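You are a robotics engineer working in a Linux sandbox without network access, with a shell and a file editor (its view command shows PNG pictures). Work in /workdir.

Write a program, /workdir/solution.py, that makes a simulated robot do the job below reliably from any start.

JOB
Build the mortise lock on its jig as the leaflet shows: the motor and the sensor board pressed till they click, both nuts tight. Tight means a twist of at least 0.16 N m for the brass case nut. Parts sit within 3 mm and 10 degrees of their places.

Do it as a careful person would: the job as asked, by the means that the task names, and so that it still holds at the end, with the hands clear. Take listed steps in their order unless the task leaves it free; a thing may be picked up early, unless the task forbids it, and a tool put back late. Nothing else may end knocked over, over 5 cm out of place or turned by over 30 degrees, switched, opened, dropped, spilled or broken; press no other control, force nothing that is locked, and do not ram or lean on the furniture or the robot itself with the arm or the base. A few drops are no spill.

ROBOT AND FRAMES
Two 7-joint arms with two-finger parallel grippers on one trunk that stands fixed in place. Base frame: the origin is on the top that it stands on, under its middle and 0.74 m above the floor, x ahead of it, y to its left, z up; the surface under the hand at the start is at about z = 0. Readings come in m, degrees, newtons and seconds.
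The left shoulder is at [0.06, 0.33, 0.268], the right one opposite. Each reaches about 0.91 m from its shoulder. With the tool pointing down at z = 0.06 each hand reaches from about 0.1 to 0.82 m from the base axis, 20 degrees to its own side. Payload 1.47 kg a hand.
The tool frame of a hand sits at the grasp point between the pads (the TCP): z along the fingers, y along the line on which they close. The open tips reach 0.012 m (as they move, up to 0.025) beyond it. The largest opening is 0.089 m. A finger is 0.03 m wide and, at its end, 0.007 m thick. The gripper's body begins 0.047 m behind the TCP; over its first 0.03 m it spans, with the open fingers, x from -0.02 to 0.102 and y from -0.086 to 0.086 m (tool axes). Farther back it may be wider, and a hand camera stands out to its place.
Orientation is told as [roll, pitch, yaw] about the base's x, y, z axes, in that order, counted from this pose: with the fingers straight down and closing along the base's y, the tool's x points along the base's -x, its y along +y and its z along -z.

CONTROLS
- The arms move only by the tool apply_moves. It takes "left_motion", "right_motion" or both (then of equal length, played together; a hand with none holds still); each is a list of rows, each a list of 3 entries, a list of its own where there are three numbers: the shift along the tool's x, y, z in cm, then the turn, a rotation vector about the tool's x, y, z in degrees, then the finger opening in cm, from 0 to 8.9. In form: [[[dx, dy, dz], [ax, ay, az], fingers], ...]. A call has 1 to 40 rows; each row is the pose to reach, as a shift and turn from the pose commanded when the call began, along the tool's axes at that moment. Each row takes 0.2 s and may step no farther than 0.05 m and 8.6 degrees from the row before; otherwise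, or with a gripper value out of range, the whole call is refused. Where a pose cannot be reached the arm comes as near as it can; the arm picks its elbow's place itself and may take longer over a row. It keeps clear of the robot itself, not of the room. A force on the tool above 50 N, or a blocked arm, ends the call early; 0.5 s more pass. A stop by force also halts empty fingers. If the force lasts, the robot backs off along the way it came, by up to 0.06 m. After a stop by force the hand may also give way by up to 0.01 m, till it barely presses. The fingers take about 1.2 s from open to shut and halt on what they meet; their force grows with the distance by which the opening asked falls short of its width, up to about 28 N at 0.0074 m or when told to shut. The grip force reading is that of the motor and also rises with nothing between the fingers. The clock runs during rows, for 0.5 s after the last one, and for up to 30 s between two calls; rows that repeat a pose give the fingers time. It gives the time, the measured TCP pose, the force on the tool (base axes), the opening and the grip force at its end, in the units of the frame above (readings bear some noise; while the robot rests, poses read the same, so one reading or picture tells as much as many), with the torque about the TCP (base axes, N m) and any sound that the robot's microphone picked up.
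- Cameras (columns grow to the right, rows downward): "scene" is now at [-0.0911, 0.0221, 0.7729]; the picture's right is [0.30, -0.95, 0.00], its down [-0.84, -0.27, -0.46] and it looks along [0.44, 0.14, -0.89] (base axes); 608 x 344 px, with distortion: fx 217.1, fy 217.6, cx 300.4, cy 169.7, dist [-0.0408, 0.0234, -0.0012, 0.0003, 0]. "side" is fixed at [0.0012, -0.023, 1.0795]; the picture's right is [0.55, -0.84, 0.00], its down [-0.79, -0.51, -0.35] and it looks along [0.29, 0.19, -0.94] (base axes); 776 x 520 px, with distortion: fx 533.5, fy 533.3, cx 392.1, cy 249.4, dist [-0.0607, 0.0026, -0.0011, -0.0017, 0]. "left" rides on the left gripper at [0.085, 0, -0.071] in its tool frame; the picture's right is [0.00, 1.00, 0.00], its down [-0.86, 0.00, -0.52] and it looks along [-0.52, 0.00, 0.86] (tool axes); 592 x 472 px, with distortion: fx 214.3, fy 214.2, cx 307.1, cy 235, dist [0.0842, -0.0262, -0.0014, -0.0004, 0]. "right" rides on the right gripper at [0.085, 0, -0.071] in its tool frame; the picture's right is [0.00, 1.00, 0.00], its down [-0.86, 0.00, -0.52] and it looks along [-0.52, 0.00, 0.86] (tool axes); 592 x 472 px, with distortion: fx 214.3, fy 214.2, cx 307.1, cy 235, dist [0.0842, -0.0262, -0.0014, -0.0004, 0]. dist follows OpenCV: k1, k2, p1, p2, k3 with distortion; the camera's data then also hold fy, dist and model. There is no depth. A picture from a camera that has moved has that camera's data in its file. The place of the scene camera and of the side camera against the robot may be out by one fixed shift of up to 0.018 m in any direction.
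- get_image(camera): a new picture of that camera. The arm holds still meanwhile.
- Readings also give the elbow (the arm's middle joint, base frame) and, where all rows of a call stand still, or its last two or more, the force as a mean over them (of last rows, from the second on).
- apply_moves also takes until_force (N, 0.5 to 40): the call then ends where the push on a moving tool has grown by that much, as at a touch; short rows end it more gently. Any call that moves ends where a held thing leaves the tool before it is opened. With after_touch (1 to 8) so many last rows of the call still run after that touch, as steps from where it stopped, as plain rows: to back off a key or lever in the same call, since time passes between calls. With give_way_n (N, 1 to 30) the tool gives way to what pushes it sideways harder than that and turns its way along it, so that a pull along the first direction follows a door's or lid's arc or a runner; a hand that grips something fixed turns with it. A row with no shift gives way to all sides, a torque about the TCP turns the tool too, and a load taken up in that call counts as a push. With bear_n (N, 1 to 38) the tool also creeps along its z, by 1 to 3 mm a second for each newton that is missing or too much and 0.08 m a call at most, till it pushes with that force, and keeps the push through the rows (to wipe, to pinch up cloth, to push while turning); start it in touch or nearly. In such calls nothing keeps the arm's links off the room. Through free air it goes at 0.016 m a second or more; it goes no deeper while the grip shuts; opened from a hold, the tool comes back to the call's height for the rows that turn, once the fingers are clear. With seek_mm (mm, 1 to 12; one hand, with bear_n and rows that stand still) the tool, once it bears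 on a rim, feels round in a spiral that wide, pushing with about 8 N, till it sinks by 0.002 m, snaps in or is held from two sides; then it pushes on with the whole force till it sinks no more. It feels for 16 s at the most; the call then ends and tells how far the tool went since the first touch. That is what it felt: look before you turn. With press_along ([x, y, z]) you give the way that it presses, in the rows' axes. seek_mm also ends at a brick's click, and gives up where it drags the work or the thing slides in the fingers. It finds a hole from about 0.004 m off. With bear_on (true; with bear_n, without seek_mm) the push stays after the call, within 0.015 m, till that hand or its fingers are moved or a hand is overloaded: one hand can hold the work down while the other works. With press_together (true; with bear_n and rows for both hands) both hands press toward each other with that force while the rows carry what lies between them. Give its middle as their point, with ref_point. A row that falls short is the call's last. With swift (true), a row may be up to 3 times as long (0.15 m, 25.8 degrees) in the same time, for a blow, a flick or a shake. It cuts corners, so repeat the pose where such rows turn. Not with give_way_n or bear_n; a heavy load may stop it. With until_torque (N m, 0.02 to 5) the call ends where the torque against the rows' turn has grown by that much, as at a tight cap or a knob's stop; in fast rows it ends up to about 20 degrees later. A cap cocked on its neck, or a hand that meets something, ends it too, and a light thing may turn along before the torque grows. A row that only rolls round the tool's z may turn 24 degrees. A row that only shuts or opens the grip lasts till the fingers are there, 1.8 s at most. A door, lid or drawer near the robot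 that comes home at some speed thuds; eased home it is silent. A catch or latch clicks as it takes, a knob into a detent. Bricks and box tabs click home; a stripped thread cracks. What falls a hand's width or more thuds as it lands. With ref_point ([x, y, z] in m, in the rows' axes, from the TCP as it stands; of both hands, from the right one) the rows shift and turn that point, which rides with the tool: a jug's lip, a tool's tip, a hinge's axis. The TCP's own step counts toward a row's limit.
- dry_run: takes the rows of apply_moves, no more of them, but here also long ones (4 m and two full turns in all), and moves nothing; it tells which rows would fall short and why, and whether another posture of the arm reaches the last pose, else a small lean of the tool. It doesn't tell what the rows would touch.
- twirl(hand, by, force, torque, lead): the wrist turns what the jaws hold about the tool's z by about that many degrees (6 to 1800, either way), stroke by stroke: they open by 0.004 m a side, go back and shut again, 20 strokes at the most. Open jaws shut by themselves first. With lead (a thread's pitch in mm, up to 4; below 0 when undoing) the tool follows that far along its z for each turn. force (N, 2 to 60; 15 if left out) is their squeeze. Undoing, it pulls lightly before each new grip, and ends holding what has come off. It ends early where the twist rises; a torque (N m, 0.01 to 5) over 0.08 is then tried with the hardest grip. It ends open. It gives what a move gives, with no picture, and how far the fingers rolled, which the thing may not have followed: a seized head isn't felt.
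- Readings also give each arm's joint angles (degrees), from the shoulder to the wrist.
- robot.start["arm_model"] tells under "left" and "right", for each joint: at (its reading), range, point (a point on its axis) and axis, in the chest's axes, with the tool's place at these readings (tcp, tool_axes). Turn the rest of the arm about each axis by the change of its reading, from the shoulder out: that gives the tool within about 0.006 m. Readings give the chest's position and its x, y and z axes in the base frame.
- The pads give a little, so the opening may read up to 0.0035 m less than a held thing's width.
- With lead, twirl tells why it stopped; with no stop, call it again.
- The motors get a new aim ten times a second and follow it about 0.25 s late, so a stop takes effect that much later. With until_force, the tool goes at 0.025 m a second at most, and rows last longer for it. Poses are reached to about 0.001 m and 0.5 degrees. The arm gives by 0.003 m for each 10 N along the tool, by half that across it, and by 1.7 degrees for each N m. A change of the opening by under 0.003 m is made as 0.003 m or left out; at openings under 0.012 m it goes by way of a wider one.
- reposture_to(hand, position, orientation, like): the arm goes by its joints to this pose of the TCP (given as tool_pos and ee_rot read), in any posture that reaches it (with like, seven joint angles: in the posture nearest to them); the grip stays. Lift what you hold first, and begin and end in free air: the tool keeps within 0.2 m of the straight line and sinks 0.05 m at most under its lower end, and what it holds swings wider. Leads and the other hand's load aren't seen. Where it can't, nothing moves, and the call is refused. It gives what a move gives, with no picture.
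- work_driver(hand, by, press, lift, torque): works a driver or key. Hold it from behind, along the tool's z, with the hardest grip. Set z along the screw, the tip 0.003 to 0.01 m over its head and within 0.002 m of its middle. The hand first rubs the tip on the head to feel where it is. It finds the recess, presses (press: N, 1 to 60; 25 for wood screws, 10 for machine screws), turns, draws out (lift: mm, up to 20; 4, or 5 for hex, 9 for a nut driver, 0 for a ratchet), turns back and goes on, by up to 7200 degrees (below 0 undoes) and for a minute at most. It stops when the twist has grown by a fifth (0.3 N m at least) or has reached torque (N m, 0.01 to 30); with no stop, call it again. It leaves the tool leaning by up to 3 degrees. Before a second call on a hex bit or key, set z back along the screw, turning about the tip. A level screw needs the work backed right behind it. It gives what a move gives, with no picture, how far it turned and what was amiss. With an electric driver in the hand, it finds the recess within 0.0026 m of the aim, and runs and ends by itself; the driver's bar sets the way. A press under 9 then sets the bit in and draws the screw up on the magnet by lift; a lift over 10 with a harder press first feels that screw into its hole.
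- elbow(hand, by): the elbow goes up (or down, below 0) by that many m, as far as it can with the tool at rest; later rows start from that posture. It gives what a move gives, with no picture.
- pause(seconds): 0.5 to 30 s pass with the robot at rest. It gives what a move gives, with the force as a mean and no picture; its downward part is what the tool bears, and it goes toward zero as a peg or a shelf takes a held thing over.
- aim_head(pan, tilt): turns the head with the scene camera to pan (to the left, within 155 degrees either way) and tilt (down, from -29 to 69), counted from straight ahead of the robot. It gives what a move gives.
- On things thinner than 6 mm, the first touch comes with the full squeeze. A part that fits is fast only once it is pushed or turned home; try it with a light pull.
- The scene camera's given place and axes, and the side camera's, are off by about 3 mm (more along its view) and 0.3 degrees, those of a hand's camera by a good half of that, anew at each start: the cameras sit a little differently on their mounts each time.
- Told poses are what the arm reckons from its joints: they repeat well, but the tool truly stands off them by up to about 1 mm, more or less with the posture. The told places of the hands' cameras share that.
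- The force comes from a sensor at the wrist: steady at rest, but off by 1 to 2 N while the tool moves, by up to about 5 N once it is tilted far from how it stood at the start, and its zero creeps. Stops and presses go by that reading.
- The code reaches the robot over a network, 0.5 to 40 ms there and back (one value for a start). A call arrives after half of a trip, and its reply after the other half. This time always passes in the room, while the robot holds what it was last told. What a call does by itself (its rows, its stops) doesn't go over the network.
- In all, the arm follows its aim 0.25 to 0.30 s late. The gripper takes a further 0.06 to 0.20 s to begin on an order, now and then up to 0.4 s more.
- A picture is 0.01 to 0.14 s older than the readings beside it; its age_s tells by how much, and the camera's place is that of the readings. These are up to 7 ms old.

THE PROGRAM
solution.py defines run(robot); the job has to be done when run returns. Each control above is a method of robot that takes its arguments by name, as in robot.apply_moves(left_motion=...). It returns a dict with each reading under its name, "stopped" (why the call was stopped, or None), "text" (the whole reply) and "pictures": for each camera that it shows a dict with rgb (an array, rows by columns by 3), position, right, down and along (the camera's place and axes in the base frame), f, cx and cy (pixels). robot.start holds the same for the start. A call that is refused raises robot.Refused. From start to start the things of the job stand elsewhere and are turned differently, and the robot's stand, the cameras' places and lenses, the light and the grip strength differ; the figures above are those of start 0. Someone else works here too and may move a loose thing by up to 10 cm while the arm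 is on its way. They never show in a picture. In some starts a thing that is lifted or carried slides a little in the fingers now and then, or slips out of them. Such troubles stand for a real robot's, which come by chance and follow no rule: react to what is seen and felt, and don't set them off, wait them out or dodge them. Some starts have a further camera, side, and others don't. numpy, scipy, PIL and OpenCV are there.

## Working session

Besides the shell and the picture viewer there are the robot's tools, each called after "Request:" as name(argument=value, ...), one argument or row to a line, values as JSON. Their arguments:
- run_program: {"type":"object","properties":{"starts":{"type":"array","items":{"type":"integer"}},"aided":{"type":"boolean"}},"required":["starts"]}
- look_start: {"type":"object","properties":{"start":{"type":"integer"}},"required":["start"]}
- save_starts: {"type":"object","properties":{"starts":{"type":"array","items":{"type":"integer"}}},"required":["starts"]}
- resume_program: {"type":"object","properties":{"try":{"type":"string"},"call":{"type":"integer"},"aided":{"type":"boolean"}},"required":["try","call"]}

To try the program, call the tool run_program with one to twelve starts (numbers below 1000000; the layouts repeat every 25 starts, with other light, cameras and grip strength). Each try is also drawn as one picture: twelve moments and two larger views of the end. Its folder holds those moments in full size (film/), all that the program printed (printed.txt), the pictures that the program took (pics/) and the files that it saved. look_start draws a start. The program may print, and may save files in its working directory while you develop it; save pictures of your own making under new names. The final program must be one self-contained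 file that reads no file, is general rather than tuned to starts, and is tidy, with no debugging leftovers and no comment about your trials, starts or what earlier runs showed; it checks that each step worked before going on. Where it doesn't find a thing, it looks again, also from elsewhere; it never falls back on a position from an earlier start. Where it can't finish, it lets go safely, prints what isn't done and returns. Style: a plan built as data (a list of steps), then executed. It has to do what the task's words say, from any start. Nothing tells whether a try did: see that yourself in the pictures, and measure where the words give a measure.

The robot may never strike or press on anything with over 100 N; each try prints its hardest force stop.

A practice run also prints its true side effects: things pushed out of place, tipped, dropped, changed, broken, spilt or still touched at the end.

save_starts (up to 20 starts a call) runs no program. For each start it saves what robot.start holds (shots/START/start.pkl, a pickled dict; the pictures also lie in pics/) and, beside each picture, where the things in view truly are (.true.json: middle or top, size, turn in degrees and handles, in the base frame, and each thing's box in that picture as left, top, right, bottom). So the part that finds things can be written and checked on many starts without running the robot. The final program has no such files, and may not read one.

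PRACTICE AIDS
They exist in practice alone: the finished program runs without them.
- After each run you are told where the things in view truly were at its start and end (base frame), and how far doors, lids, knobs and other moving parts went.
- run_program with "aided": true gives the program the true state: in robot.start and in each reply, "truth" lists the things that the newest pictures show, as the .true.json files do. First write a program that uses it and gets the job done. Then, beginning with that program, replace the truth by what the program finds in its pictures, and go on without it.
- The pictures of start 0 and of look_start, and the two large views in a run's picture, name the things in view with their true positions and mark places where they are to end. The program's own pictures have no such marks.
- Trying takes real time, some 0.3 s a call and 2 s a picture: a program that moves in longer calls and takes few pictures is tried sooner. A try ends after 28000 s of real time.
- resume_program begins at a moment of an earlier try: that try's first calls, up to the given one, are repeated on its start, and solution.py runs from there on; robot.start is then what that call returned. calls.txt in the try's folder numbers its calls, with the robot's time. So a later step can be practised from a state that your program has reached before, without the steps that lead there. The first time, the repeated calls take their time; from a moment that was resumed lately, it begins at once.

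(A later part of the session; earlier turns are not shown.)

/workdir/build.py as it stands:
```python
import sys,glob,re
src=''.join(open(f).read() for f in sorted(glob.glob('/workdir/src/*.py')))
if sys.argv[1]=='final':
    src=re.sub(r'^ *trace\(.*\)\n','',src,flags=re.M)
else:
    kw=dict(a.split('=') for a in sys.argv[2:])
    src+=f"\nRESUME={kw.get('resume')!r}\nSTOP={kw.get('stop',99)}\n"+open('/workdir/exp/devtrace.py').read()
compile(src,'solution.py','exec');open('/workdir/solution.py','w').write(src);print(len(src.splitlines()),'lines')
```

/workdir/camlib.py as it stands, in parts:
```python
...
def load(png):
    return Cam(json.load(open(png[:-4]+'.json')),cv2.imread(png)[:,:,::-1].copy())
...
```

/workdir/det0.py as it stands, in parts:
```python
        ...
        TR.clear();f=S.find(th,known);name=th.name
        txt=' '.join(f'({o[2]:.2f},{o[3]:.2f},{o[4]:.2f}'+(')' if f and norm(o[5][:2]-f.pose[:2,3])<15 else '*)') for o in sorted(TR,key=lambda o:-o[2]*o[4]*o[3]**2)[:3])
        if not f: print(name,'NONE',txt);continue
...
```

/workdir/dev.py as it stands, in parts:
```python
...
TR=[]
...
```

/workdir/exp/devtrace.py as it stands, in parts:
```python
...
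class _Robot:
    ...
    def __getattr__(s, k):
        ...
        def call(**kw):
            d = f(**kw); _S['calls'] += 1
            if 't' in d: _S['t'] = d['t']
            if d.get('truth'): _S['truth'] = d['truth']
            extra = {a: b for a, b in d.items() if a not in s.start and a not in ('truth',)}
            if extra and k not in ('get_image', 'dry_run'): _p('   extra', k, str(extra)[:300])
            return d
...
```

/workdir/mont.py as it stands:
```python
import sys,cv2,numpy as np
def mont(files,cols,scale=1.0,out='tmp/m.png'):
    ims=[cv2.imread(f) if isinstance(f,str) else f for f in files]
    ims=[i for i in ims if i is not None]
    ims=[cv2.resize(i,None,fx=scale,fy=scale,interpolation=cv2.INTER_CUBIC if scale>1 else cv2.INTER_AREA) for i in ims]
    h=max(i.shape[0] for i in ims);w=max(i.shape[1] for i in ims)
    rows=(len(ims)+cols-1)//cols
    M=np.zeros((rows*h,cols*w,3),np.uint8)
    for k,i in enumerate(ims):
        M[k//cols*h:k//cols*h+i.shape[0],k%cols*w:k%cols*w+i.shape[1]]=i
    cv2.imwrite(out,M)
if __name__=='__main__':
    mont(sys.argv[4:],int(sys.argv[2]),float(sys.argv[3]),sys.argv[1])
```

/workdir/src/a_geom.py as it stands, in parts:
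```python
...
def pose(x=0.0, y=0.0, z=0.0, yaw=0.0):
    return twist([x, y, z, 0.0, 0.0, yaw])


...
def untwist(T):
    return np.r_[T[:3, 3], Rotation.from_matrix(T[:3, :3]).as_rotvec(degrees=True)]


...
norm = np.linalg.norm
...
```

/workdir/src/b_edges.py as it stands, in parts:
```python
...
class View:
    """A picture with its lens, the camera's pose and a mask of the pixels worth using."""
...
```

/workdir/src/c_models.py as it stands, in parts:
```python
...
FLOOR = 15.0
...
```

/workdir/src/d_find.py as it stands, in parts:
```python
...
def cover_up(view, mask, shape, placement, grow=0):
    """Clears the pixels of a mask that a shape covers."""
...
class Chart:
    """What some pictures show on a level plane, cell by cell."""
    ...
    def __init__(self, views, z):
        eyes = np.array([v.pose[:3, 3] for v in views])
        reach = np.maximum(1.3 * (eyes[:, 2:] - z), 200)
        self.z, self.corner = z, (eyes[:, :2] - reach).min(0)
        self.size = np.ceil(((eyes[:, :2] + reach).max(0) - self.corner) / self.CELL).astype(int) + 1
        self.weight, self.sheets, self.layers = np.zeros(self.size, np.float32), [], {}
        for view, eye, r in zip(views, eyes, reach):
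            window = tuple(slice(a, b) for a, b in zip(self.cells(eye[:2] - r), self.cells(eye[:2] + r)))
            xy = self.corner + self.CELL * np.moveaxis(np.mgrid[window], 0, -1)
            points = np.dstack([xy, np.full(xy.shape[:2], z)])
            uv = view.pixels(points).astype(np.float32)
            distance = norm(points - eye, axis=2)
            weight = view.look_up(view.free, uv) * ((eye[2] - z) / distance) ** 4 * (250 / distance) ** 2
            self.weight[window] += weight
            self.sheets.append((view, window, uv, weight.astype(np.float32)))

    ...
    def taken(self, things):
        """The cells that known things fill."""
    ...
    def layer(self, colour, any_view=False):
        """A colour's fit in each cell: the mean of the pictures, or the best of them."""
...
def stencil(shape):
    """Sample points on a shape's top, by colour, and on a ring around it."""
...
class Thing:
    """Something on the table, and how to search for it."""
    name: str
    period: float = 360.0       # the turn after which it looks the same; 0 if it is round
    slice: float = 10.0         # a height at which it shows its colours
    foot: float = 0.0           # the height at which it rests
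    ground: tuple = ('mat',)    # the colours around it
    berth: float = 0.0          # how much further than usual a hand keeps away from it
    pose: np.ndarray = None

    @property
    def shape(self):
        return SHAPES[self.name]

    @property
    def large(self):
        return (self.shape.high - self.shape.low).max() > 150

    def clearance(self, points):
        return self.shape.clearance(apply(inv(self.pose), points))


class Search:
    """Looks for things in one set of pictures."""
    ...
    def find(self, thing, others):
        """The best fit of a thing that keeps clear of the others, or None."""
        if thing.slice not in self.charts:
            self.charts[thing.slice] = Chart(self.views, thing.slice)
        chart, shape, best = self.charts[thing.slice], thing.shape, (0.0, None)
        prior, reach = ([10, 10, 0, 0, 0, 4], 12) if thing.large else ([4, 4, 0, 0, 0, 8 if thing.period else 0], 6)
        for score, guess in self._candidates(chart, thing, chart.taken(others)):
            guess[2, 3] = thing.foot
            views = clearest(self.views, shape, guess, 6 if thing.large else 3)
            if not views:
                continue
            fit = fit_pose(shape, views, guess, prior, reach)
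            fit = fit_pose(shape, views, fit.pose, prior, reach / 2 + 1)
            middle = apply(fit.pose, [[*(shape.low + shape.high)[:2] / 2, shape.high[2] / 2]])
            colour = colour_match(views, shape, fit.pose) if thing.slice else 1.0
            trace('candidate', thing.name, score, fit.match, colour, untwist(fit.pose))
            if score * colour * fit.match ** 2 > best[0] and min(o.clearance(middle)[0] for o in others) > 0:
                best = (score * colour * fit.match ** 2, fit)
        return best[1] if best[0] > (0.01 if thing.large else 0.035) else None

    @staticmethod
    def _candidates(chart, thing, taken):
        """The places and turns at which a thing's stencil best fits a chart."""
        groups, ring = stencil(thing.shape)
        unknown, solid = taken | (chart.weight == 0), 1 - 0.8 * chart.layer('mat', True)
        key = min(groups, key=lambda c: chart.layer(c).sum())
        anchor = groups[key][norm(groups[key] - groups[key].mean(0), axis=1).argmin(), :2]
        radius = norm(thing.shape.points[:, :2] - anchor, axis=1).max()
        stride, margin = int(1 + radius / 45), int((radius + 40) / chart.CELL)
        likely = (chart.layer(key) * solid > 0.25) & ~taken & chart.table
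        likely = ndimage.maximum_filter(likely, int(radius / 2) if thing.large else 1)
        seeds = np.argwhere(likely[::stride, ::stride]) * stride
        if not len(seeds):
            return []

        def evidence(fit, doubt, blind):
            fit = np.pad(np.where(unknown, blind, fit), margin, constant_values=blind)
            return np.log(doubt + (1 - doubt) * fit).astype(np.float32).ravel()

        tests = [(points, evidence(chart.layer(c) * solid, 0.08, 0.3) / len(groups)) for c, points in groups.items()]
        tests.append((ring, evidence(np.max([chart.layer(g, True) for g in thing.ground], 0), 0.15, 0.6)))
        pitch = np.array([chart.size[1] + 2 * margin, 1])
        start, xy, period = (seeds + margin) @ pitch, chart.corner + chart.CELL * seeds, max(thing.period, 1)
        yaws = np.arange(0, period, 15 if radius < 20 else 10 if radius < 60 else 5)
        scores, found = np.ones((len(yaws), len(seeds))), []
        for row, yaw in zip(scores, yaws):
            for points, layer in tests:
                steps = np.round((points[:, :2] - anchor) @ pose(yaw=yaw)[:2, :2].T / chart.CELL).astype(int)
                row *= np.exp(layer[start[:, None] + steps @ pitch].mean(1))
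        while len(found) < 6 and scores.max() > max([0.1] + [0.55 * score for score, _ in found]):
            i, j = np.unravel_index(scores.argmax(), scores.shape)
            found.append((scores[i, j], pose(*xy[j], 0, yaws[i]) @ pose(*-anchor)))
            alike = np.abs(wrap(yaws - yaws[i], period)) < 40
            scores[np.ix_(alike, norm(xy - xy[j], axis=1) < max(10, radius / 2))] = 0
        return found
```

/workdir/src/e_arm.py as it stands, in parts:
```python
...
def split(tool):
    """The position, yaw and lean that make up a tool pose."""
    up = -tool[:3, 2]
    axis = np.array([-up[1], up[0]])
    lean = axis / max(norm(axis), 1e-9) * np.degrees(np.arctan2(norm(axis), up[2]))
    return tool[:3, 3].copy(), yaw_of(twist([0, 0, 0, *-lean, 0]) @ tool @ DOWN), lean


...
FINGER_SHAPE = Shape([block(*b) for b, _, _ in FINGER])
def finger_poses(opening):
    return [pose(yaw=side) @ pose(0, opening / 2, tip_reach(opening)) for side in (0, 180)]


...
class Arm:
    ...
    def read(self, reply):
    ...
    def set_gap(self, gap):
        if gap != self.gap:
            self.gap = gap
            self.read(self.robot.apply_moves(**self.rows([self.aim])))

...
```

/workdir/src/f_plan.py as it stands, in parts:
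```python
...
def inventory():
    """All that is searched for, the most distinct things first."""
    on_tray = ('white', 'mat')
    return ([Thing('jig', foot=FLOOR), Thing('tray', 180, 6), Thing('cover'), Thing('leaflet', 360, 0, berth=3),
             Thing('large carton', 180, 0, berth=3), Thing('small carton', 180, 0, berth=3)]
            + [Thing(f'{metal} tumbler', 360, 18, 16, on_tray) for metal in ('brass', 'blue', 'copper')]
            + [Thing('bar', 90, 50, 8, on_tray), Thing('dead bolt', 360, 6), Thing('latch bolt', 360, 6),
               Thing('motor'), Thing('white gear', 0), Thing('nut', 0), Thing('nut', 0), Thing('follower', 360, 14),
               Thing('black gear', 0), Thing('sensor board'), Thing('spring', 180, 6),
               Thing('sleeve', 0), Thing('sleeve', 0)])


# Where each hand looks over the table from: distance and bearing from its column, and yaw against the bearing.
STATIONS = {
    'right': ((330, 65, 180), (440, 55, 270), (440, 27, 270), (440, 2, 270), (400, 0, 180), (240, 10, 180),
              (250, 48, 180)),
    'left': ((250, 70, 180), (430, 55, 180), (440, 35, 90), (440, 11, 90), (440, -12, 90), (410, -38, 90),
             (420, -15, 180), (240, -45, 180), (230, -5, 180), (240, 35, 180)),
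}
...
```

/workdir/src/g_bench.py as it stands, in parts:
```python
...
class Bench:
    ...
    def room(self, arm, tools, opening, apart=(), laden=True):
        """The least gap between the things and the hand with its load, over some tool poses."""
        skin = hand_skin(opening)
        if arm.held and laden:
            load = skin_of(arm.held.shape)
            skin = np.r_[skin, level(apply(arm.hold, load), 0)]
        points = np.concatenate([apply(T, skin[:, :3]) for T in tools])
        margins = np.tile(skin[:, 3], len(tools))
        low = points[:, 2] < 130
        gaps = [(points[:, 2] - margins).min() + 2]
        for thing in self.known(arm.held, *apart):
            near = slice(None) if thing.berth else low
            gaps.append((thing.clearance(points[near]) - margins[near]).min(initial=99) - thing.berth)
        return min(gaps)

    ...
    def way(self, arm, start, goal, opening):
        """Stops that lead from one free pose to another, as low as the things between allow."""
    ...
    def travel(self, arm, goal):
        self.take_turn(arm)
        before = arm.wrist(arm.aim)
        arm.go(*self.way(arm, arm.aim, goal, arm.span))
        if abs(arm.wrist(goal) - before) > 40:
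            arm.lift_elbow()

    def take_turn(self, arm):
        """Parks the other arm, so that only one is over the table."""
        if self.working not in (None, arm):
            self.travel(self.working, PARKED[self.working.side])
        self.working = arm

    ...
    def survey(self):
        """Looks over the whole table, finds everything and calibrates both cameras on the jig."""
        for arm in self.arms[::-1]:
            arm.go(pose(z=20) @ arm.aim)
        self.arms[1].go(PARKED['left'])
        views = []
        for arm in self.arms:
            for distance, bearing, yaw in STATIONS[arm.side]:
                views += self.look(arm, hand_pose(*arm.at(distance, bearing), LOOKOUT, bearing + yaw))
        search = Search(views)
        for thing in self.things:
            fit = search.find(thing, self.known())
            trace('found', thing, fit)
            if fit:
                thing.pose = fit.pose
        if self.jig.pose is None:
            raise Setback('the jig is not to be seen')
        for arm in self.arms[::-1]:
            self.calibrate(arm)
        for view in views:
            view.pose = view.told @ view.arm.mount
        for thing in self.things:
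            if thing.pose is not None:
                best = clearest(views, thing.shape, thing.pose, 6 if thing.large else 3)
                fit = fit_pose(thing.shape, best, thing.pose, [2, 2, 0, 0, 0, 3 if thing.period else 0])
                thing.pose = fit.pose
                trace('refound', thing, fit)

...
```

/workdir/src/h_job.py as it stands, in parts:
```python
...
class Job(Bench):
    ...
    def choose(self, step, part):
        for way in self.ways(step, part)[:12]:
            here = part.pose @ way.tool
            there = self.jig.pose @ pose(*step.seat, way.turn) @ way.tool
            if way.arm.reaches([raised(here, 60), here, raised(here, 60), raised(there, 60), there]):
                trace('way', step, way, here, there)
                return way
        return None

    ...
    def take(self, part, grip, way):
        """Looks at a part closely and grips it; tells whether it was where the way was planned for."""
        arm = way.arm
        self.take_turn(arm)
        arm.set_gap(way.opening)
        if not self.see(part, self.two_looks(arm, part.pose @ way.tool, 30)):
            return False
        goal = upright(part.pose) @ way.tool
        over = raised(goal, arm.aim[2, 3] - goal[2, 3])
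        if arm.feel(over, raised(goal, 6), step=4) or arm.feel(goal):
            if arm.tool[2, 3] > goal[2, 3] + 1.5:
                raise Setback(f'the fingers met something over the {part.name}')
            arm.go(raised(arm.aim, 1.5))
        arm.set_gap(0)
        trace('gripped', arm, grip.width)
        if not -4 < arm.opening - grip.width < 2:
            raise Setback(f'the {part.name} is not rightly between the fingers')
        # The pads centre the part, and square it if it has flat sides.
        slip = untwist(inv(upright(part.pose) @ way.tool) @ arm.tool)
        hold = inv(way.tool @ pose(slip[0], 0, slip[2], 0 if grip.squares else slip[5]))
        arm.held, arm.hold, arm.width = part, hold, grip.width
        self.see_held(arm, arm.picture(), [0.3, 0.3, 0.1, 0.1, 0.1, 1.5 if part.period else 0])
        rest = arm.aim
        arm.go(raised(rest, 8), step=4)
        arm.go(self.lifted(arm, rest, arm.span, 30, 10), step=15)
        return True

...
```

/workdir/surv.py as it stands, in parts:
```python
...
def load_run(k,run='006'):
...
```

Request:
run_program(
  starts=[1],
  aided=true,
)

```text
start 1: the program ran to its end; ended at 96 s after 71 calls; force stops 0; side effects: none; picture: runs/007_start1/film.png
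truly, at the start (base frame, m): brass latch bolt middle [0.419, 0.195, 0.009], turned -1.0 degrees; red bolt spring middle [0.281, 0.47, 0.006], turned -143.0 degrees; bronze follower middle [0.186, 0.162, 0.01], turned -75.0 degrees; steel dead bolt middle [0.516, 0.524, 0.009], turned -18.0 degrees; brass tumbler plate middle [0.373, 0.371, 0.018], turned -101.0 degrees; blue tumbler plate middle [0.382, 0.422, 0.018], turned -101.0 degrees; copper tumbler plate middle [0.392, 0.473, 0.018], turned -101.0 degrees; large white gear middle [0.266, -0.197, 0.008], turned 164.0 degrees; small black gear middle [0.397, -0.172, 0.008], turned 51.0 degrees; yellow spacer sleeve middle [0.187, 0.495, 0.01], turned 151.0 degrees; yellow spacer sleeve middle [0.408, 0.256, 0.01], turned -7.0 degrees; mortise case cover middle [0.505, -0.193, 0.014], turned 89.0 degrees; square handle bar middle [0.433, 0.592, 0.04], turned -101.0 degrees; brass case nut middle [0.199, 0.068, 0.009], turned -56.0 degrees; brass case nut middle [0.389, -0.081, 0.009], turned -87.0 degrees; worm drive motor middle [0.458, 0.065, 0.008], turned -12.0 degrees
truly, at the end (base frame, m): brass latch bolt middle [0.419, 0.195, 0.009], turned -1.0 degrees; red bolt spring middle [0.281, 0.47, 0.006], turned -143.0 degrees; bronze follower middle [0.186, 0.162, 0.01], turned -75.0 degrees; steel dead bolt middle [0.516, 0.524, 0.009], turned -18.0 degrees; brass tumbler plate middle [0.373, 0.371, 0.018], turned -101.0 degrees; blue tumbler plate middle [0.382, 0.422, 0.018], turned -101.0 degrees; copper tumbler plate middle [0.392, 0.473, 0.018], turned -101.0 degrees; large white gear middle [0.266, -0.197, 0.008], turned 164.0 degrees; small black gear middle [0.397, -0.172, 0.008], turned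 51.0 degrees; yellow spacer sleeve middle [0.187, 0.495, 0.01], turned 151.0 degrees; yellow spacer sleeve middle [0.408, 0.256, 0.01], turned -7.0 degrees; mortise case cover middle [0.505, -0.193, 0.014], turned 89.0 degrees; square handle bar middle [0.433, 0.592, 0.04], turned -101.0 degrees; brass case nut middle [0.199, 0.068, 0.009], turned -56.0 degrees; brass case nut middle [0.389, -0.081, 0.009], turned -87.0 degrees; worm drive motor middle [0.458, 0.065, 0.008], turned -12.0 degrees
Traceback (most recent call last):
  File "solution.py", line 1365, in run
    del PLAN[STOP:]; _run(robot)
                     ~~~~^^^^^^^
  File "solution.py", line 1269, in run
    job.build(step)
    ~~~~~~~~~^^^^^^
  File "solution.py", line 1257, in build
    raise Setback(f'no way to take the {part.name}')
<run_path>.Setback: no way to take the spring
```

```bash
cd /workdir && grep -v -E "play|cand" runs/007_start1/trace.txt | cut -c1-200; grep -E "cand (leaf|large|small)" runs/007_start1/trace.txt; ls runs/007_start1 runs/007_start1/pics | head -30; wc -l src/*
```

```text
[1 1s]    extra apply_moves {"left joints allow a turn about the tool's z of": [360.0, -100.0]}
[2 2s]    extra apply_moves {"right joints allow a turn about the tool's z of": [300.0, -40.0]}
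[3 6s]    extra apply_moves {"left joints allow a turn about the tool's z of": [260.0, -240.0]}
[4 10s]    extra apply_moves {"right joints allow a turn about the tool's z of": [230.0, -240.0]}
[5 10s]    extra elbow {'right hand out of reach, approached as far as the arm can': 'row 1'}
[7 13s]    extra apply_moves {"right joints allow a turn about the tool's z of": [260.0, -80.0]}
[8 14s]    extra elbow {'right hand out of reach, approached as far as the arm can': 'row 1'}
[10 16s]    extra apply_moves {"right joints allow a turn about the tool's z of": [260.0, -80.0]}
[12 18s]    extra apply_moves {"right joints allow a turn about the tool's z of": [260.0, -80.0]}
[14 21s]    extra apply_moves {"right joints allow a turn about the tool's z of": [180.0, -180.0]}
[15 22s]    extra elbow {'right hand out of reach, approached as far as the arm can': 'row 1'}
[17 24s]    extra apply_moves {"right joints allow a turn about the tool's z of": [210.0, -250.0]}
[19 26s]    extra apply_moves {"right joints allow a turn about the tool's z of": [230.0, -250.0]}
[21 28s]    extra apply_moves {"right joints allow a turn about the tool's z of": [260.0, -260.0]}
[22 30s]    extra apply_moves {"left joints allow a turn about the tool's z of": [250.0, -250.0]}
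[24 32s]    extra apply_moves {"left joints allow a turn about the tool's z of": [180.0, -170.0]}
[26 35s]    extra apply_moves {"left joints allow a turn about the tool's z of": [90.0, -260.0]}
[27 36s]    extra elbow {'left hand out of reach, approached as far as the arm can': 'row 1'}
[29 38s]    extra apply_moves {"left joints allow a turn about the tool's z of": [80.0, -260.0]}
[31 40s]    extra apply_moves {"left joints allow a turn about the tool's z of": [80.0, -260.0]}
[33 42s]    extra apply_moves {"left joints allow a turn about the tool's z of": [80.0, -310.0]}
[35 45s]    extra apply_moves {"left joints allow a turn about the tool's z of": [170.0, -180.0]}
[36 46s]    extra elbow {'left hand out of reach, approached as far as the arm can': 'row 1'}
[38 49s]    extra apply_moves {"left joints allow a turn about the tool's z of": [250.0, -230.0]}
[40 50s]    extra apply_moves {"left joints allow a turn about the tool's z of": [250.0, -200.0]}
[42 52s]    extra apply_moves {"left joints allow a turn about the tool's z of": [250.0, -250.0]}
[43 52s] found jig (0.39, array([305.88, 169.41,  15.  ,   0.  , -89.98]))
[43 52s] found tray (0.45, array([394.46, 478.11,  -0.  ,   0.  ,  79.52]))
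[43 52s] found cover (0.48, array([ 504.35, -191.95,   -0.  ,    0.  ,   89.4 ]))
[43 52s] found leaflet (0.57, array([619.5 , 214.8 ,  -0.  ,   0.  ,  88.81]))
[43 52s] found large carton (0.21, array([ 678.11, -347.25,    0.  ,    0.  ,   93.81]))
[43 52s] found small carton None
[43 52s] found brass tumbler (0.48, array([373.69, 369.42,  16.  ,   0.  , -99.32]))
[43 52s] found blue tumbler (0.45, array([ 383.86,  419.35,   16.  ,    0.  , -100.17]))
[43 52s] found copper tumbler (0.42, array([ 393.39,  471.21,   16.  ,    0.  , -100.39]))
[43 52s] found bar (0.54, array([432.48, 594.6 ,   8.  ,   0.  , -10.62]))
[43 52s] found dead bolt (0.61, array([517.22, 521.99,  -0.  ,   0.  , -17.33]))
[43 52s] found latch bolt (0.47, array([421.18, 194.78,  -0.  ,   0.  ,  -1.03]))
[43 52s] found motor (0.4, array([457.59,  65.11,  -0.  ,   0.  , -14.05]))
[43 52s] found white gear (0.48, array([ 264.98, -196.57,    0.  ,    0.  ,   -0.  ]))
[43 52s] found nut (0.45, array([197.25,  67.97,   0.  ,   0.  ,  -0.  ]))
[43 52s] found nut (0.41, array([387.54, -83.  ,   0.  ,   0.  ,   0.  ]))
[43 52s] found follower (0.39, array([189.07, 146.06,  -0.  ,   0.  , -74.87]))
[43 52s] found black gear (0.38, array([ 395.91, -170.85,    0.  ,    0.  ,    0.  ]))
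[43 52s] found sensor board (0.39, array([ 303.59,   -3.45,   -0.  ,    0.  , -146.54]))
[43 52s] found spring (0.67, array([284.1 , 468.32,   0.  ,   0.  ,  37.19]))
[43 52s] found sleeve (0.67, array([187.39, 497.03,  -0.  ,   0.  ,   0.  ]))
[43 52s] found sleeve (0.53, array([409.01, 254.36,  -0.  ,   0.  ,   0.  ]))
[44 67s]    extra apply_moves {"left joints allow a turn about the tool's z of": [130.0, -310.0]}
[45 68s]    extra elbow {'left hand out of reach, approached as far as the arm can': 'row 1'}
[47 71s]    extra apply_moves {"left joints allow a turn about the tool's z of": [220.0, -220.0]}
[48 72s]    extra elbow {'left hand out of reach, approached as far as the arm can': 'row 1'}
[50 75s]    extra apply_moves {"left joints allow a turn about the tool's z of": [310.0, -130.0]}
[51 76s]    extra elbow {'left hand out of reach, approached as far as the arm can': 'row 1'}
[52 76s] calibrated left [-0.44 -2.07  0.28 -0.03 -0.03 -0.1 ] 0.66 [303.92 169.51  15.    -0.11   0.12 -90.1 ]
[53 80s]    extra apply_moves {"left joints allow a turn about the tool's z of": [260.0, -240.0]}
[54 81s]    extra elbow {'left hand out of reach, approached as far as the arm can': 'row 1'}
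[55 86s]    extra apply_moves {"right joints allow a turn about the tool's z of": [120.0, -300.0]}
[56 87s]    extra elbow {'right hand out of reach, approached as far as the arm can': 'row 1'}
[58 90s]    extra apply_moves {"right joints allow a turn about the tool's z of": [210.0, -210.0]}
[59 91s]    extra elbow {'right hand out of reach, approached as far as the arm can': 'row 1'}
[61 94s]    extra apply_moves {"right joints allow a turn about the tool's z of": [300.0, -120.0]}
[62 96s]    extra elbow {'right hand out of reach, approached as far as the arm can': 'row 1'}
[63 96s] calibrated right [ 0.69 -0.01 -0.77  0.08 -0.1  -0.07] 0.57 [303.13 169.07  15.    -0.16   0.23 -89.97]
[63 96s] refound jig (0.6, array([304.15, 169.01,  15.  ,   0.26, -90.13]))
[63 96s] refound tray (0.63, array([393.05, 476.92,  -0.  ,   0.  ,  79.25]))
[63 96s] refound cover (0.54, array([ 504.36, -192.97,    0.  ,    0.  ,   89.06]))
[63 96s] refound leaflet (0.49, array([618.75, 216.54,   0.  ,   0.  ,  88.93]))
[63 96s] refound large carton (0.19, array([ 677.05, -347.94,    0.  ,    0.  ,   93.88]))
[63 96s] refound brass tumbler (0.67, array([ 372.52,  368.46,   16.  ,    0.  , -100.3 ]))
[63 96s] refound blue tumbler (0.68, array([ 382.16,  419.71,   16.  ,    0.  , -100.62]))
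[63 96s] refound copper tumbler (0.71, array([ 392.  ,  470.51,   16.  ,    0.  , -100.83]))
[63 96s] refound bar (0.6, array([433.32, 590.37,   8.  ,   0.  , -10.87]))
[63 96s] refound dead bolt (0.78, array([516.19, 523.05,  -0.  ,   0.  , -17.63]))
[63 96s] refound latch bolt (0.62, array([419.63, 193.86,   0.  ,   0.  ,  -1.05]))
[63 96s] refound motor (0.54, array([457.67,  64.17,  -0.  ,   0.  , -11.94]))
[63 96s] refound white gear (0.57, array([ 265.11, -196.86,    0.  ,    0.  ,   -0.  ]))
[63 96s] refound nut (0.63, array([197.84,  67.31,   0.  ,   0.  ,  -0.  ]))
[63 96s] refound nut (0.58, array([387.83, -81.65,   0.  ,   0.  ,   0.  ]))
[63 96s] refound follower (0.6, array([188.98, 148.59,  -0.  ,   0.  , -74.96]))
[63 96s] refound black gear (0.44, array([ 396.06, -171.63,    0.  ,    0.  ,    0.  ]))
[63 96s] refound sensor board (0.5, array([ 304.35,   -2.83,   -0.  ,    0.  , -144.3 ]))
[63 96s] refound spring (0.75, array([281.51, 469.21,   0.  ,   0.  ,  37.13]))
[63 96s] refound sleeve (0.83, array([186.89, 495.5 ,  -0.  ,   0.  ,   0.  ]))
[63 96s] refound sleeve (0.8, array([407.69, 255.61,  -0.  ,   0.  ,   0.  ]))
[63 96s] ===== 0 spring 0 cpu 11
[64 96s]   dry left left hand would fall short: row 8, 9 (row 8: the arm would meet the other arm; short by 0.025 m and 13.0 degrees; no clear posture reaches the last pose from here; it does with the
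[65 96s]   dry left left hand would fall short: row 7, 8 (row 7: the arm would meet the other arm; short by 0.023 m and 5.0 degrees; no clear posture reaches the last pose from here; it does with the 
[66 96s]   dry left left hand would fall short: row 8, 9 (row 8: the arm would meet the other arm; short by 0.025 m and 13.0 degrees; no clear posture reaches the last pose from here; it does with the
[67 96s]   dry left left hand would fall short: row 7, 8 (row 7: the arm would meet the other arm; short by 0.024 m and 5.0 degrees; no clear posture reaches the last pose from here; it does with the 
[68 96s]   dry left left hand would fall short: row 7, 8, 9, 10 (row 7: the arm would meet the robot's body; short by 0.003 m and 16.0 degrees; no clear posture reaches the last pose from here; it doe
[69 96s]   dry left left hand would fall short: row 11, 12, 13 (row 11: the arm would meet the other arm; short by 0.001 m and 14.0 degrees; no clear posture reaches the last pose from here; it does w
[70 96s]   dry left left hand would fall short: row 7, 8, 9, 10 (row 7: the arm would meet the robot's body; short by 0.003 m and 16.0 degrees; no clear posture reaches the last pose from here; it doe
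[71 96s]   dry left left hand would fall short: row 11, 12, 13 (row 11: the arm would meet the other arm; short by 0.001 m and 15.0 degrees; no clear posture reaches the last pose from here; it does w
[71 96s] Traceback (most recent call last):
  File "solution.py", line 1365, in run
    del PLAN[STOP:]; _run(robot)
                     ~~~~^^^^^^^
  File "solution.py", line 1269, in run
    job.build(step)
    ~~~~~~~~~^^^^^^
  File "solution.py", line 1257, in build
    raise Setback(f'no way to take the {part.name}')
<run_path>.Setback: no way to take the spring

[71 96s] end cpu 11
[43 52s]    cand leaflet [0.5  0.57 1.  ] [619.5  214.8   88.81]
[43 52s]    cand leaflet [0.45 0.31 1.  ] [-153.15  636.99   90.44]
[43 52s]    cand leaflet [0.43 0.14 1.  ] [ 782.18 -405.44  -76.27]
[43 52s]    cand leaflet [0.42 0.56 1.  ] [620.48 214.74 -91.37]
[43 52s]    cand leaflet [0.41 0.09 1.  ] [ 794.3  -319.37   -4.68]
[43 52s]    cand leaflet [0.41 0.33 1.  ] [-152.19  466.51   90.4 ]
[43 52s]    cand large carton [0.34 0.14 1.  ] [297.75 173.62  90.1 ]
[43 52s]    cand large carton [0.33 0.08 1.  ] [ 672.1  -297.24    8.46]
[43 52s]    cand large carton [0.27 0.21 1.  ] [ 678.11 -347.25   93.81]
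[43 52s]    cand large carton [0.25 0.11 1.  ] [650.51 681.68  75.31]
[43 52s]    cand large carton [0.25 0.07 1.  ] [ 689.84 -314.17   51.07]
[43 52s]    cand large carton [0.24 0.08 1.  ] [304.63 174.56  39.65]
[43 52s]    cand small carton [0.33 0.31 1.  ] [ 736.4  -292.91   93.94]
[43 52s]    cand small carton [0.3  0.07 1.  ] [ 727.13 -279.67   56.08]
[43 52s]    cand small carton [0.3  0.13 1.  ] [298.2  249.12 175.19]
[43 52s]    cand small carton [0.29 0.09 1.  ] [ 718.93 -283.58  168.18]
[43 52s]    cand small carton [0.28 0.21 1.  ] [ 645.83 -299.35   98.57]
[43 52s]    cand small carton [0.27 0.13 1.  ] [296.2   94.36  -0.03]
runs/007_start1:
calls.txt
film
film.png
pics
printed.txt
solution.py
state_0063.pkl
trace.txt
views.pkl

runs/007_start1/pics:
000_left.json
000_left.png
000_right.json
000_right.png
000_scene.json
000_scene.png
000_side.json
000_side.png
007_right.json
007_right.png
011_right.json
011_right.png
013_right.json
013_right.png
015_right.json
015_right.png
019_right.json
019_right.png
  155 src/a_geom.py
  141 src/b_edges.py
  104 src/c_models.py
  241 src/d_find.py
  175 src/e_arm.py
   80 src/f_plan.py
  162 src/g_bench.py
  212 src/h_job.py
 1270 total
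```

```bash
cd /workdir && sed -i "/extra = {a: b for a, b in d.items()/s/a not in ('truth',)/a not in ('truth',) and 'joints allow' not in a and 'out of reach' not in a/" exp/devtrace.py && cat > rv.py <<'EOF'
from dev import *
import json,os
class A: pass
def load_views(run):
    d=glob.glob(f'/workdir/runs/{run}*')[0];meta=pickle.load(open(d+'/views.pkl','rb'))
    fs=[f for f in sorted(glob.glob(d+'/pics/*.png'),key=lambda f:int(os.path.basename(f).split('_')[0])) if not os.path.basename(f).startswith('000') and ('left' in f or 'right' in f)]
    V=[None]
    for m,f in zip(meta,fs[len(fs)-len(meta):] if len(fs)>len(meta)+1 else fs):
        j=json.load(open(f[:-4]+'.json'));j['rgb']=cv2.imread(f)[:,:,::-1];v=View(j);v.told=m['told'];v.focal=m['focal'];v.centre=m['centre'];v.dist=m['dist']
        v.m=m;v.file=f;v.index=m['index'];v.tool=m['tool'];v.pose=v.told@m['mount'];v.arm=A();v.arm.held=None;v.arm.side=m['side']
        v.free[int(v.centre[1]+0.73*v.focal[1]):]=0
        for fg in finger_poses(m['span'] if m['held'] else m['opening']): cover_up(v,v.free,FINGER_SHAPE,v.tool@fg,5 if np.allclose(m['mount'],np.eye(4)) else 1)
        V.append(v)
    return V
def bgr(v): return v.rgb[:,:,::-1].astype(np.uint8)
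EOF
python - <<'EOF'
from rv import *
V=load_views('007');H=V[1:18]
c=Chart(H,0)
a=(255*np.dstack([c.layer('print')*(1-c.layer('mat',True)),c.layer('mat',True)*0.5,c.layer('card')])).astype(np.uint8)[::-1,::-1]
mont([cv2.resize(a,None,fx=.6,fy=.6)]+[bgr(V[i]) for i in (3,4,10,11,12)],3,1,'tmp/m.png')
EOF
```

```text
(no output)
```

View /workdir/tmp/m.png

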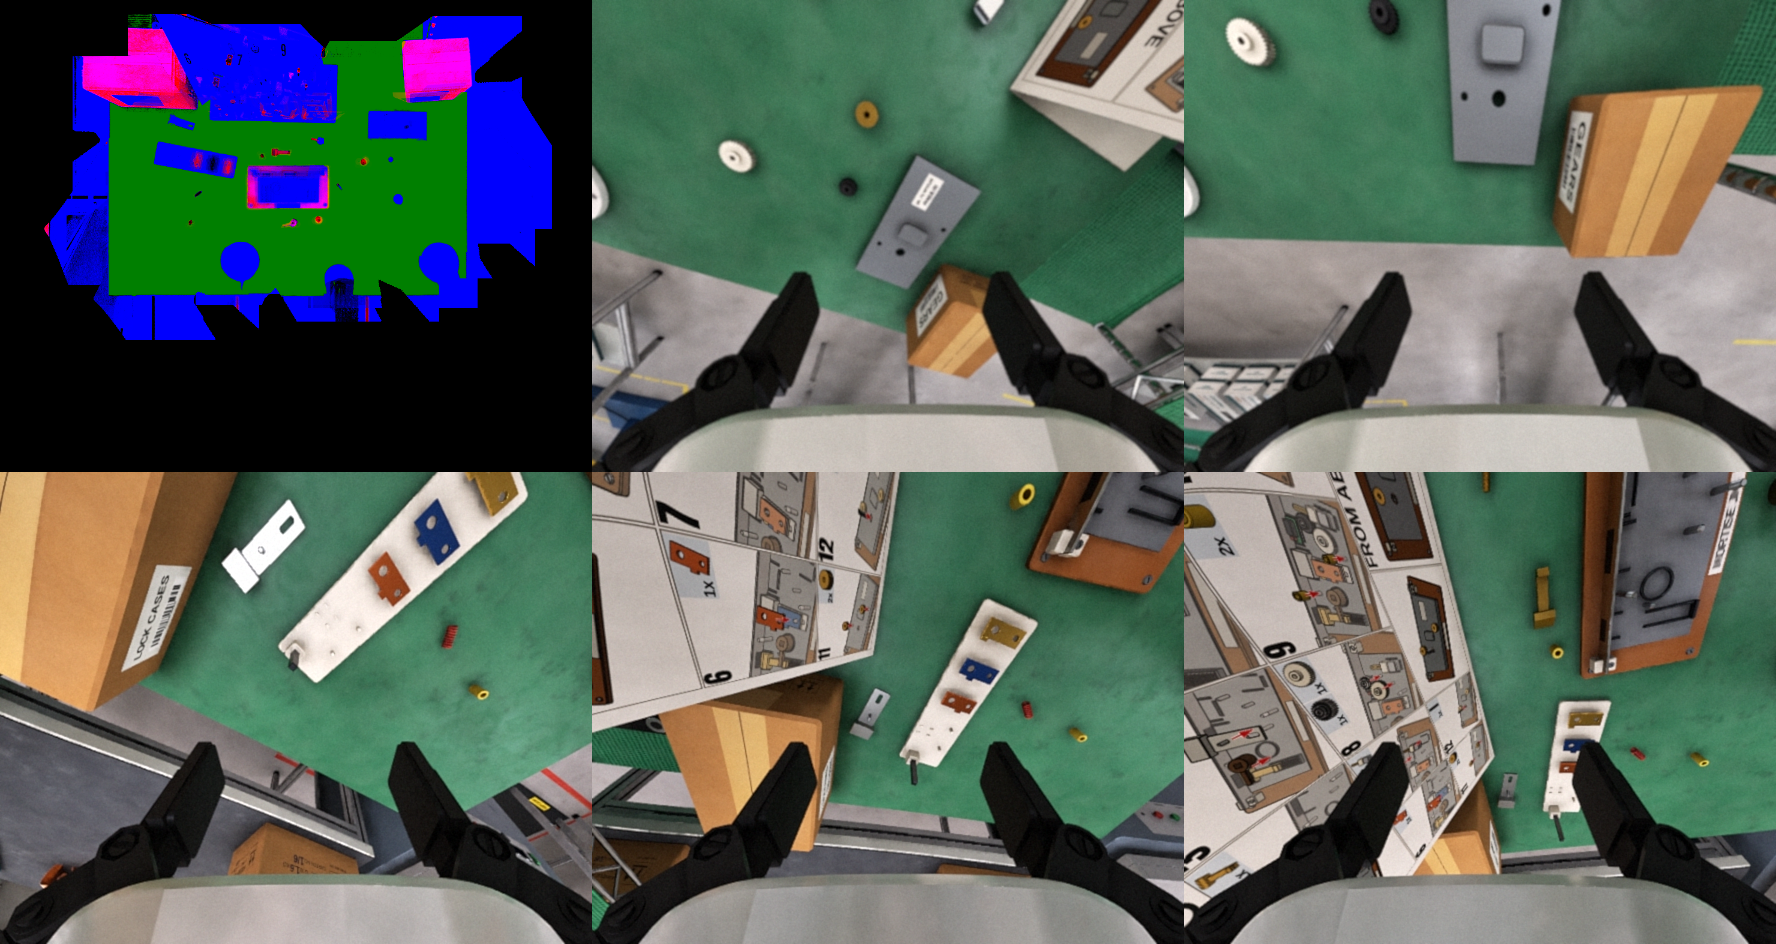

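```bash
cd /workdir && python - <<'EOF'
s=open('src/d_find.py').read()
s=s.replace("reach = np.maximum(1.3 * (eyes[:, 2:] - z), 200)","reach = np.maximum(1.5 * eyes[:, 2:], 200)")
s=s.replace("    slice: float = 10.0         # a height at which it shows its colours\n","    levels: tuple = (10,)       # heights at which it shows its colours\n")
s=s.replace("    ground: tuple = ('mat',)    # the colours around it\n","    ground: tuple = ('mat',)    # the colours around it; none for any but its own\n    faces_robot: bool = False\n")
s=s.replace('''        if thing.slice not in self.charts:
            self.charts[thing.slice] = Chart(self.views, thing.slice)
        chart, shape, best = self.charts[thing.slice], thing.shape, (0.0, None)
''','''        for z in set(thing.levels) - set(self.charts):
            self.charts[z] = Chart(self.views, z)
        charts, shape, best = [self.charts[z] for z in thing.levels], thing.shape, (0.0, None)
''')
s=s.replace("self._candidates(chart, thing, chart.taken(others))","self._candidates(charts, thing, charts[0].taken(others))")
s=s.replace("if thing.slice else 1.0","if not thing.berth else 1.0")
s=s.replace('''    def _candidates(chart, thing, taken):
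        """The places and turns at which a thing's stencil best fits a chart."""
        groups, ring = stencil(thing.shape)
        unknown, solid = taken | (chart.weight == 0), 1 - 0.8 * chart.layer('mat', True)
        key = min(groups, key=lambda c: chart.layer(c).sum())
''','''    def _candidates(charts, thing, taken):
        """The places and turns at which a thing's stencil best fits the charts."""
        (groups, ring), chart = stencil(thing.shape), charts[0]
        unknown = taken | (chart.weight == 0)
        inside = {c: np.min([np.where(k.weight > 0, k.layer(c), chart.layer(c)) * (1 - 0.8 * k.layer('mat', True))
                             for k in charts], 0) for c in groups}
        key = min(groups, key=lambda c: inside[c].sum())
        around = np.max([chart.layer(g, True) for g in thing.ground], 0) if thing.ground else 1 - inside[key]
''')
s=s.replace("(chart.layer(key) * solid > 0.25)","(inside[key] > 0.25)").replace("evidence(chart.layer(c) * solid, 0.08, 0.3)","evidence(inside[c], 0.08, 0.3)").replace("evidence(np.max([chart.layer(g, True) for g in thing.ground], 0), 0.15, 0.6)","evidence(around, 0.15, 0.6)")
s=s.replace('''        while len(found) < 6''','''            if thing.faces_robot:
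                row *= xy @ pose(yaw=yaw)[:2, 1] > 0.5 * norm(xy, axis=1)
        while len(found) < 6''')
open('src/d_find.py','w').write(s)
s=open('src/f_plan.py').read()
a=s.index("    on_tray = ('white'");b=s.index("# Where each hand looks")
s=s[:a]+'''    on_tray = ('white', 'mat')
    return ([Thing('jig', foot=FLOOR), Thing('tray', 180, (6,)), Thing('cover'),
             Thing('large carton', 180, (4, 102), ground=(), berth=3),
             Thing('small carton', 180, (4, 81), ground=(), berth=3),
             Thing('leaflet', 360, (4,), faces_robot=True, berth=3)]
            + [Thing(f'{metal} tumbler', 360, (18,), 16, on_tray) for metal in ('brass', 'blue', 'copper')]
            + [Thing('bar', 90, (50,), 8, on_tray), Thing('dead bolt', 360, (6,)), Thing('latch bolt', 360, (6,)),
               Thing('motor'), Thing('white gear', 0), Thing('nut', 0), Thing('nut', 0), Thing('follower', 360, (14,)),
               Thing('black gear', 0), Thing('sensor board'), Thing('spring', 180, (6,)),
               Thing('sleeve', 0), Thing('sleeve', 0)])


'''+s[b:]
s=s.replace('''(430, 55, 180), (440, 35, 90), (440, 11, 90), (440, -12, 90), (410, -38, 90),
             (420, -15, 180),''','''(430, 55, 180), (440, 33, 90), (490, 14, 30), (410, -38, 90), (440, -15, 180),
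             (440, 11, 180),''').replace("(240, -45, 180), (230, -5, 180), (240, 35, 180)","(240, 35, 180), (230, -5, 180), (240, -45, 180)")
open('src/f_plan.py','w').write(s)
s=open('src/h_job.py').read()
s=s.replace('''            here = part.pose @ way.tool
            there = self.jig''','''            self.take_turn(way.arm)
            here = part.pose @ way.tool
            there = self.jig''').replace('''        self.take_turn(arm)
        arm.set_gap(way.opening)''','''        arm.set_gap(way.opening)''')
open('src/h_job.py','w').write(s)
s=open('src/g_bench.py').read()
s=s.replace('''            if fit:
                thing.pose = fit.pose
        if self.jig''','''            if fit:
                thing.pose = fit.pose
                if thing.berth:
                    for view in views:
                        cover_up(view, view.free, thing.shape, thing.pose, -2)
        if self.jig''') if 0 else s
open('src/g_bench.py','w').write(s)
EOF
cat > det2.py <<'EOF'
from rv import *
import surv,sys
sets=[load_views('007')[1:18]]
for k in (7,8,9):
    V,tr,J=surv.load_run(k);sets.append([v for v in V if v.tag=='survey'])
for H in sets:
    known=[Thing('column',pose=pose(60,330)),Thing('column',pose=pose(60,-330)),Thing('pole',pose=pose())];S=Search(H)
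    for th in inventory()[:6]:
        TR.clear();f=S.find(th,known)
        if th.berth: print(th.name,f and untwist(f.pose)[[0,1,5]],' '.join(f'({o[2]:.2f},{o[3]:.2f}'+(')' if f and norm(o[5][:2]-f.pose[:2,3])<15 else '*)') for o in TR))
        if f: th.pose=f.pose;known.append(th)
EOF
python det2.py | grep -v -E "^[0-9] "
```

```text
large carton [645.8  603.88  87.09] (0.45,0.29) (0.44,0.16*) (0.34,0.12*) (0.34,0.13*) (0.31,0.15*) (0.29,0.13*)
small carton [ 650.38 -298.97   94.01] (0.84,0.47)
leaflet [620.49 214.74 -91.37] (0.47,0.37*) (0.42,0.22*) (0.41,0.56) (0.38,0.17*) (0.36,0.17*) (0.36,0.14*)
large carton [693.73 546.12 178.04] (0.43,0.16*) (0.39,0.14*) (0.36,0.17*) (0.35,0.44) (0.34,0.03*) (0.33,0.33*)
small carton [ 652.8  -300.83   91.97] (0.54,0.25) (0.42,0.06*) (0.42,0.07) (0.41,0.15*) (0.38,0.13*) (0.33,0.12*)
leaflet [602.3  144.59 -90.8 ] (0.65,0.39) (0.39,0.28*) (0.39,0.15*) (0.39,0.37*) (0.39,0.07*) (0.39,0.35*)
large carton [642.66 599.39  88.14] (0.44,0.22*) (0.38,0.34) (0.35,0.20*) (0.35,0.34*) (0.35,0.06*) (0.33,0.21*)
small carton [ 649.87 -302.18   94.03] (0.53,0.43) (0.46,0.10) (0.41,0.12*) (0.38,0.24*) (0.34,0.23*) (0.33,0.22*)
leaflet [621.99 141.38 -90.25] (0.54,0.63) (0.39,0.41*) (0.38,0.09*) (0.38,0.35*) (0.37,0.12*) (0.36,0.41*)
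large carton [644.01 598.68  87.97] (0.44,0.22*) (0.38,0.47) (0.37,0.19*) (0.34,0.14*) (0.34,0.05*) (0.34,0.48*)
small carton [ 675.73 -287.09    3.84] (0.55,0.30*) (0.43,0.09*) (0.41,0.09*) (0.40,0.37) (0.35,0.18*) (0.31,0.16*)
leaflet [624.68 182.11 -88.08] (0.49,0.63) (0.39,0.09*) (0.38,0.40*) (0.38,0.20*) (0.38,0.43*) (0.35,0.15*)
```

```bash
cd /workdir && python - <<'EOF'
s=open('src/d_find.py').read()
s=s.replace('''            if thing.faces_robot:
                row *= xy @ pose(yaw=yaw)[:2, 1] > 0.5 * norm(xy, axis=1)
''','')
s=s.replace("    faces_robot: bool = False\n","")
s=s.replace("    berth: float = 0.0          # how much further than usual a hand keeps away from it\n","    tall: bool = False          # furniture: it hides things, and faces the robot\n")
s=s.replace("if not thing.berth else 1.0","if not thing.tall else 1.0")
s=s.replace("yaws = np.arange(0, period, 15 if radius < 20 else 10 if radius < 60 else 5)","yaws = np.arange(-120, -59, 3) if thing.tall else np.arange(0, period, 15 if radius < 20 else 10 if radius < 60 else 5)")
s=s.replace("        likely = ndimage.maximum_filter(likely, int(radius / 2) if thing.large else 1)\n","        likely = ndimage.maximum_filter(likely, int(radius / 2) if thing.large else 1) & ~taken\n")
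open('src/d_find.py','w').write(s)
s=open('src/f_plan.py').read()
s=s.replace("faces_robot=True, berth=3","tall=True").replace("berth=3","tall=True")
open('src/f_plan.py','w').write(s)
s=open('src/g_bench.py').read()
s=s.replace("berth=3","tall=True").replace("if thing.berth else low","if thing.tall else low").replace("- thing.berth)","- 3 * thing.tall)").replace("if thing.berth:","if thing.tall:")
open('src/g_bench.py','w').write(s)
EOF
sed -i 's/th.berth/th.tall/' det2.py; python det2.py | grep -v -E "^[0-9] "; python build.py dev
```

```text
large carton [642.62 544.44 -92.83] (0.44,0.15*) (0.41,0.13*) (0.27,0.24) (0.26,0.15*) (0.26,0.08*)
small carton [ 650.38 -298.97  -85.99] (0.72,0.47)
leaflet [620.49 214.74 -91.37] (0.51,0.56) (0.49,0.36*) (0.48,0.37*) (0.35,0.25*) (0.35,0.07*) (0.34,0.27*)
large carton [640.81 514.08 -91.64] (0.40,0.21*) (0.39,0.17*) (0.31,0.32) (0.29,0.21*) (0.28,0.07*) (0.28,0.11*)
small carton [ 652.83 -300.85  -88.06] (0.50,0.25) (0.40,0.21*) (0.33,0.23*) (0.27,0.18*)
leaflet [602.3  144.59 -90.8 ] (0.63,0.39) (0.50,0.36*) (0.38,0.07*) (0.36,0.36*) (0.36,0.15*) (0.36,0.40*)
large carton [642.67 599.39 -91.87] (0.42,0.17*) (0.39,0.34) (0.31,0.25*) (0.30,0.24*) (0.29,0.10*) (0.28,0.15*)
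small carton [ 653.1  -302.48  -87.56] (0.50,0.35) (0.39,0.18*) (0.31,0.09*) (0.29,0.39*) (0.28,0.10*) (0.28,0.07*)
leaflet [-155.2   566.38  -89.72] (0.54,0.35*) (0.49,0.40) (0.37,0.09*) (0.35,0.43*) (0.34,0.31*) (0.34,0.39*)
large carton [644.01 598.68 -92.03] (0.42,0.24*) (0.37,0.47) (0.31,0.17*) (0.30,0.31*) (0.29,0.21*) (0.28,0.23*)
small carton [ 654.64 -302.8   -87.93] (0.53,0.33) (0.38,0.24*)
leaflet [624.68 182.11 -88.08] (0.49,0.42*) (0.49,0.63) (0.38,0.13*) (0.37,0.40*) (0.37,0.12*) (0.36,0.47*)
1373 lines
```

Request:
run_program(
  starts=[1],
  aided=true,
)

```text
start 1: the program ran to its end; ended at 173 s after 125 calls; force stops 0; side effects: none; picture: runs/008_start1/film.png
truly, at the start (base frame, m): brass latch bolt middle [0.419, 0.195, 0.009], turned -1.0 degrees; red bolt spring middle [0.281, 0.47, 0.006], turned -143.0 degrees; bronze follower middle [0.186, 0.162, 0.01], turned -75.0 degrees; steel dead bolt middle [0.516, 0.524, 0.009], turned -18.0 degrees; brass tumbler plate middle [0.373, 0.371, 0.018], turned -101.0 degrees; blue tumbler plate middle [0.382, 0.422, 0.018], turned -101.0 degrees; copper tumbler plate middle [0.392, 0.473, 0.018], turned -101.0 degrees; large white gear middle [0.266, -0.197, 0.008], turned 164.0 degrees; small black gear middle [0.397, -0.172, 0.008], turned 51.0 degrees; yellow spacer sleeve middle [0.187, 0.495, 0.01], turned 151.0 degrees; yellow spacer sleeve middle [0.408, 0.256, 0.01], turned -7.0 degrees; mortise case cover middle [0.505, -0.193, 0.014], turned 89.0 degrees; square handle bar middle [0.433, 0.592, 0.04], turned -101.0 degrees; brass case nut middle [0.199, 0.068, 0.009], turned -56.0 degrees; brass case nut middle [0.389, -0.081, 0.009], turned -87.0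 degrees; worm drive motor middle [0.458, 0.065, 0.008], turned -12.0 degrees
truly, at the end (base frame, m): brass latch bolt middle [0.322, 0.239, 0.024], turned -90.0 degrees; red bolt spring middle [0.277, 0.239, 0.021], turned 90.0 degrees; bronze follower middle [0.186, 0.162, 0.01], turned -75.0 degrees; steel dead bolt middle [0.516, 0.524, 0.009], turned -18.0 degrees; brass tumbler plate middle [0.373, 0.371, 0.018], turned -101.0 degrees; blue tumbler plate middle [0.382, 0.422, 0.018], turned -101.0 degrees; copper tumbler plate middle [0.392, 0.473, 0.018], turned -101.0 degrees; large white gear middle [0.266, -0.197, 0.008], turned 164.0 degrees; small black gear middle [0.397, -0.172, 0.008], turned 51.0 degrees; yellow spacer sleeve middle [0.187, 0.495, 0.01], turned 151.0 degrees; yellow spacer sleeve middle [0.408, 0.256, 0.01], turned -7.0 degrees; mortise case cover middle [0.505, -0.193, 0.014], turned 89.0 degrees; square handle bar middle [0.433, 0.592, 0.04], turned -101.0 degrees; brass case nut middle [0.199, 0.068, 0.009], turned -56.0 degrees; brass case nut middle [0.389, -0.081, 0.009], turned -87.0 degrees; worm drive motor middle [0.458, 0.065, 0.008], turned -12.0 degrees
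Traceback (most recent call last):
  File "solution.py", line 1370, in run
    del PLAN[STOP:]; _run(robot)
                     ~~~~^^^^^^^
  File "solution.py", line 1274, in run
    job.build(step)
    ~~~~~~~~~^^^^^^
  File "solution.py", line 1262, in build
    raise Setback(f'no way to take the {part.name}')
<run_path>.Setback: no way to take the dead bolt
```

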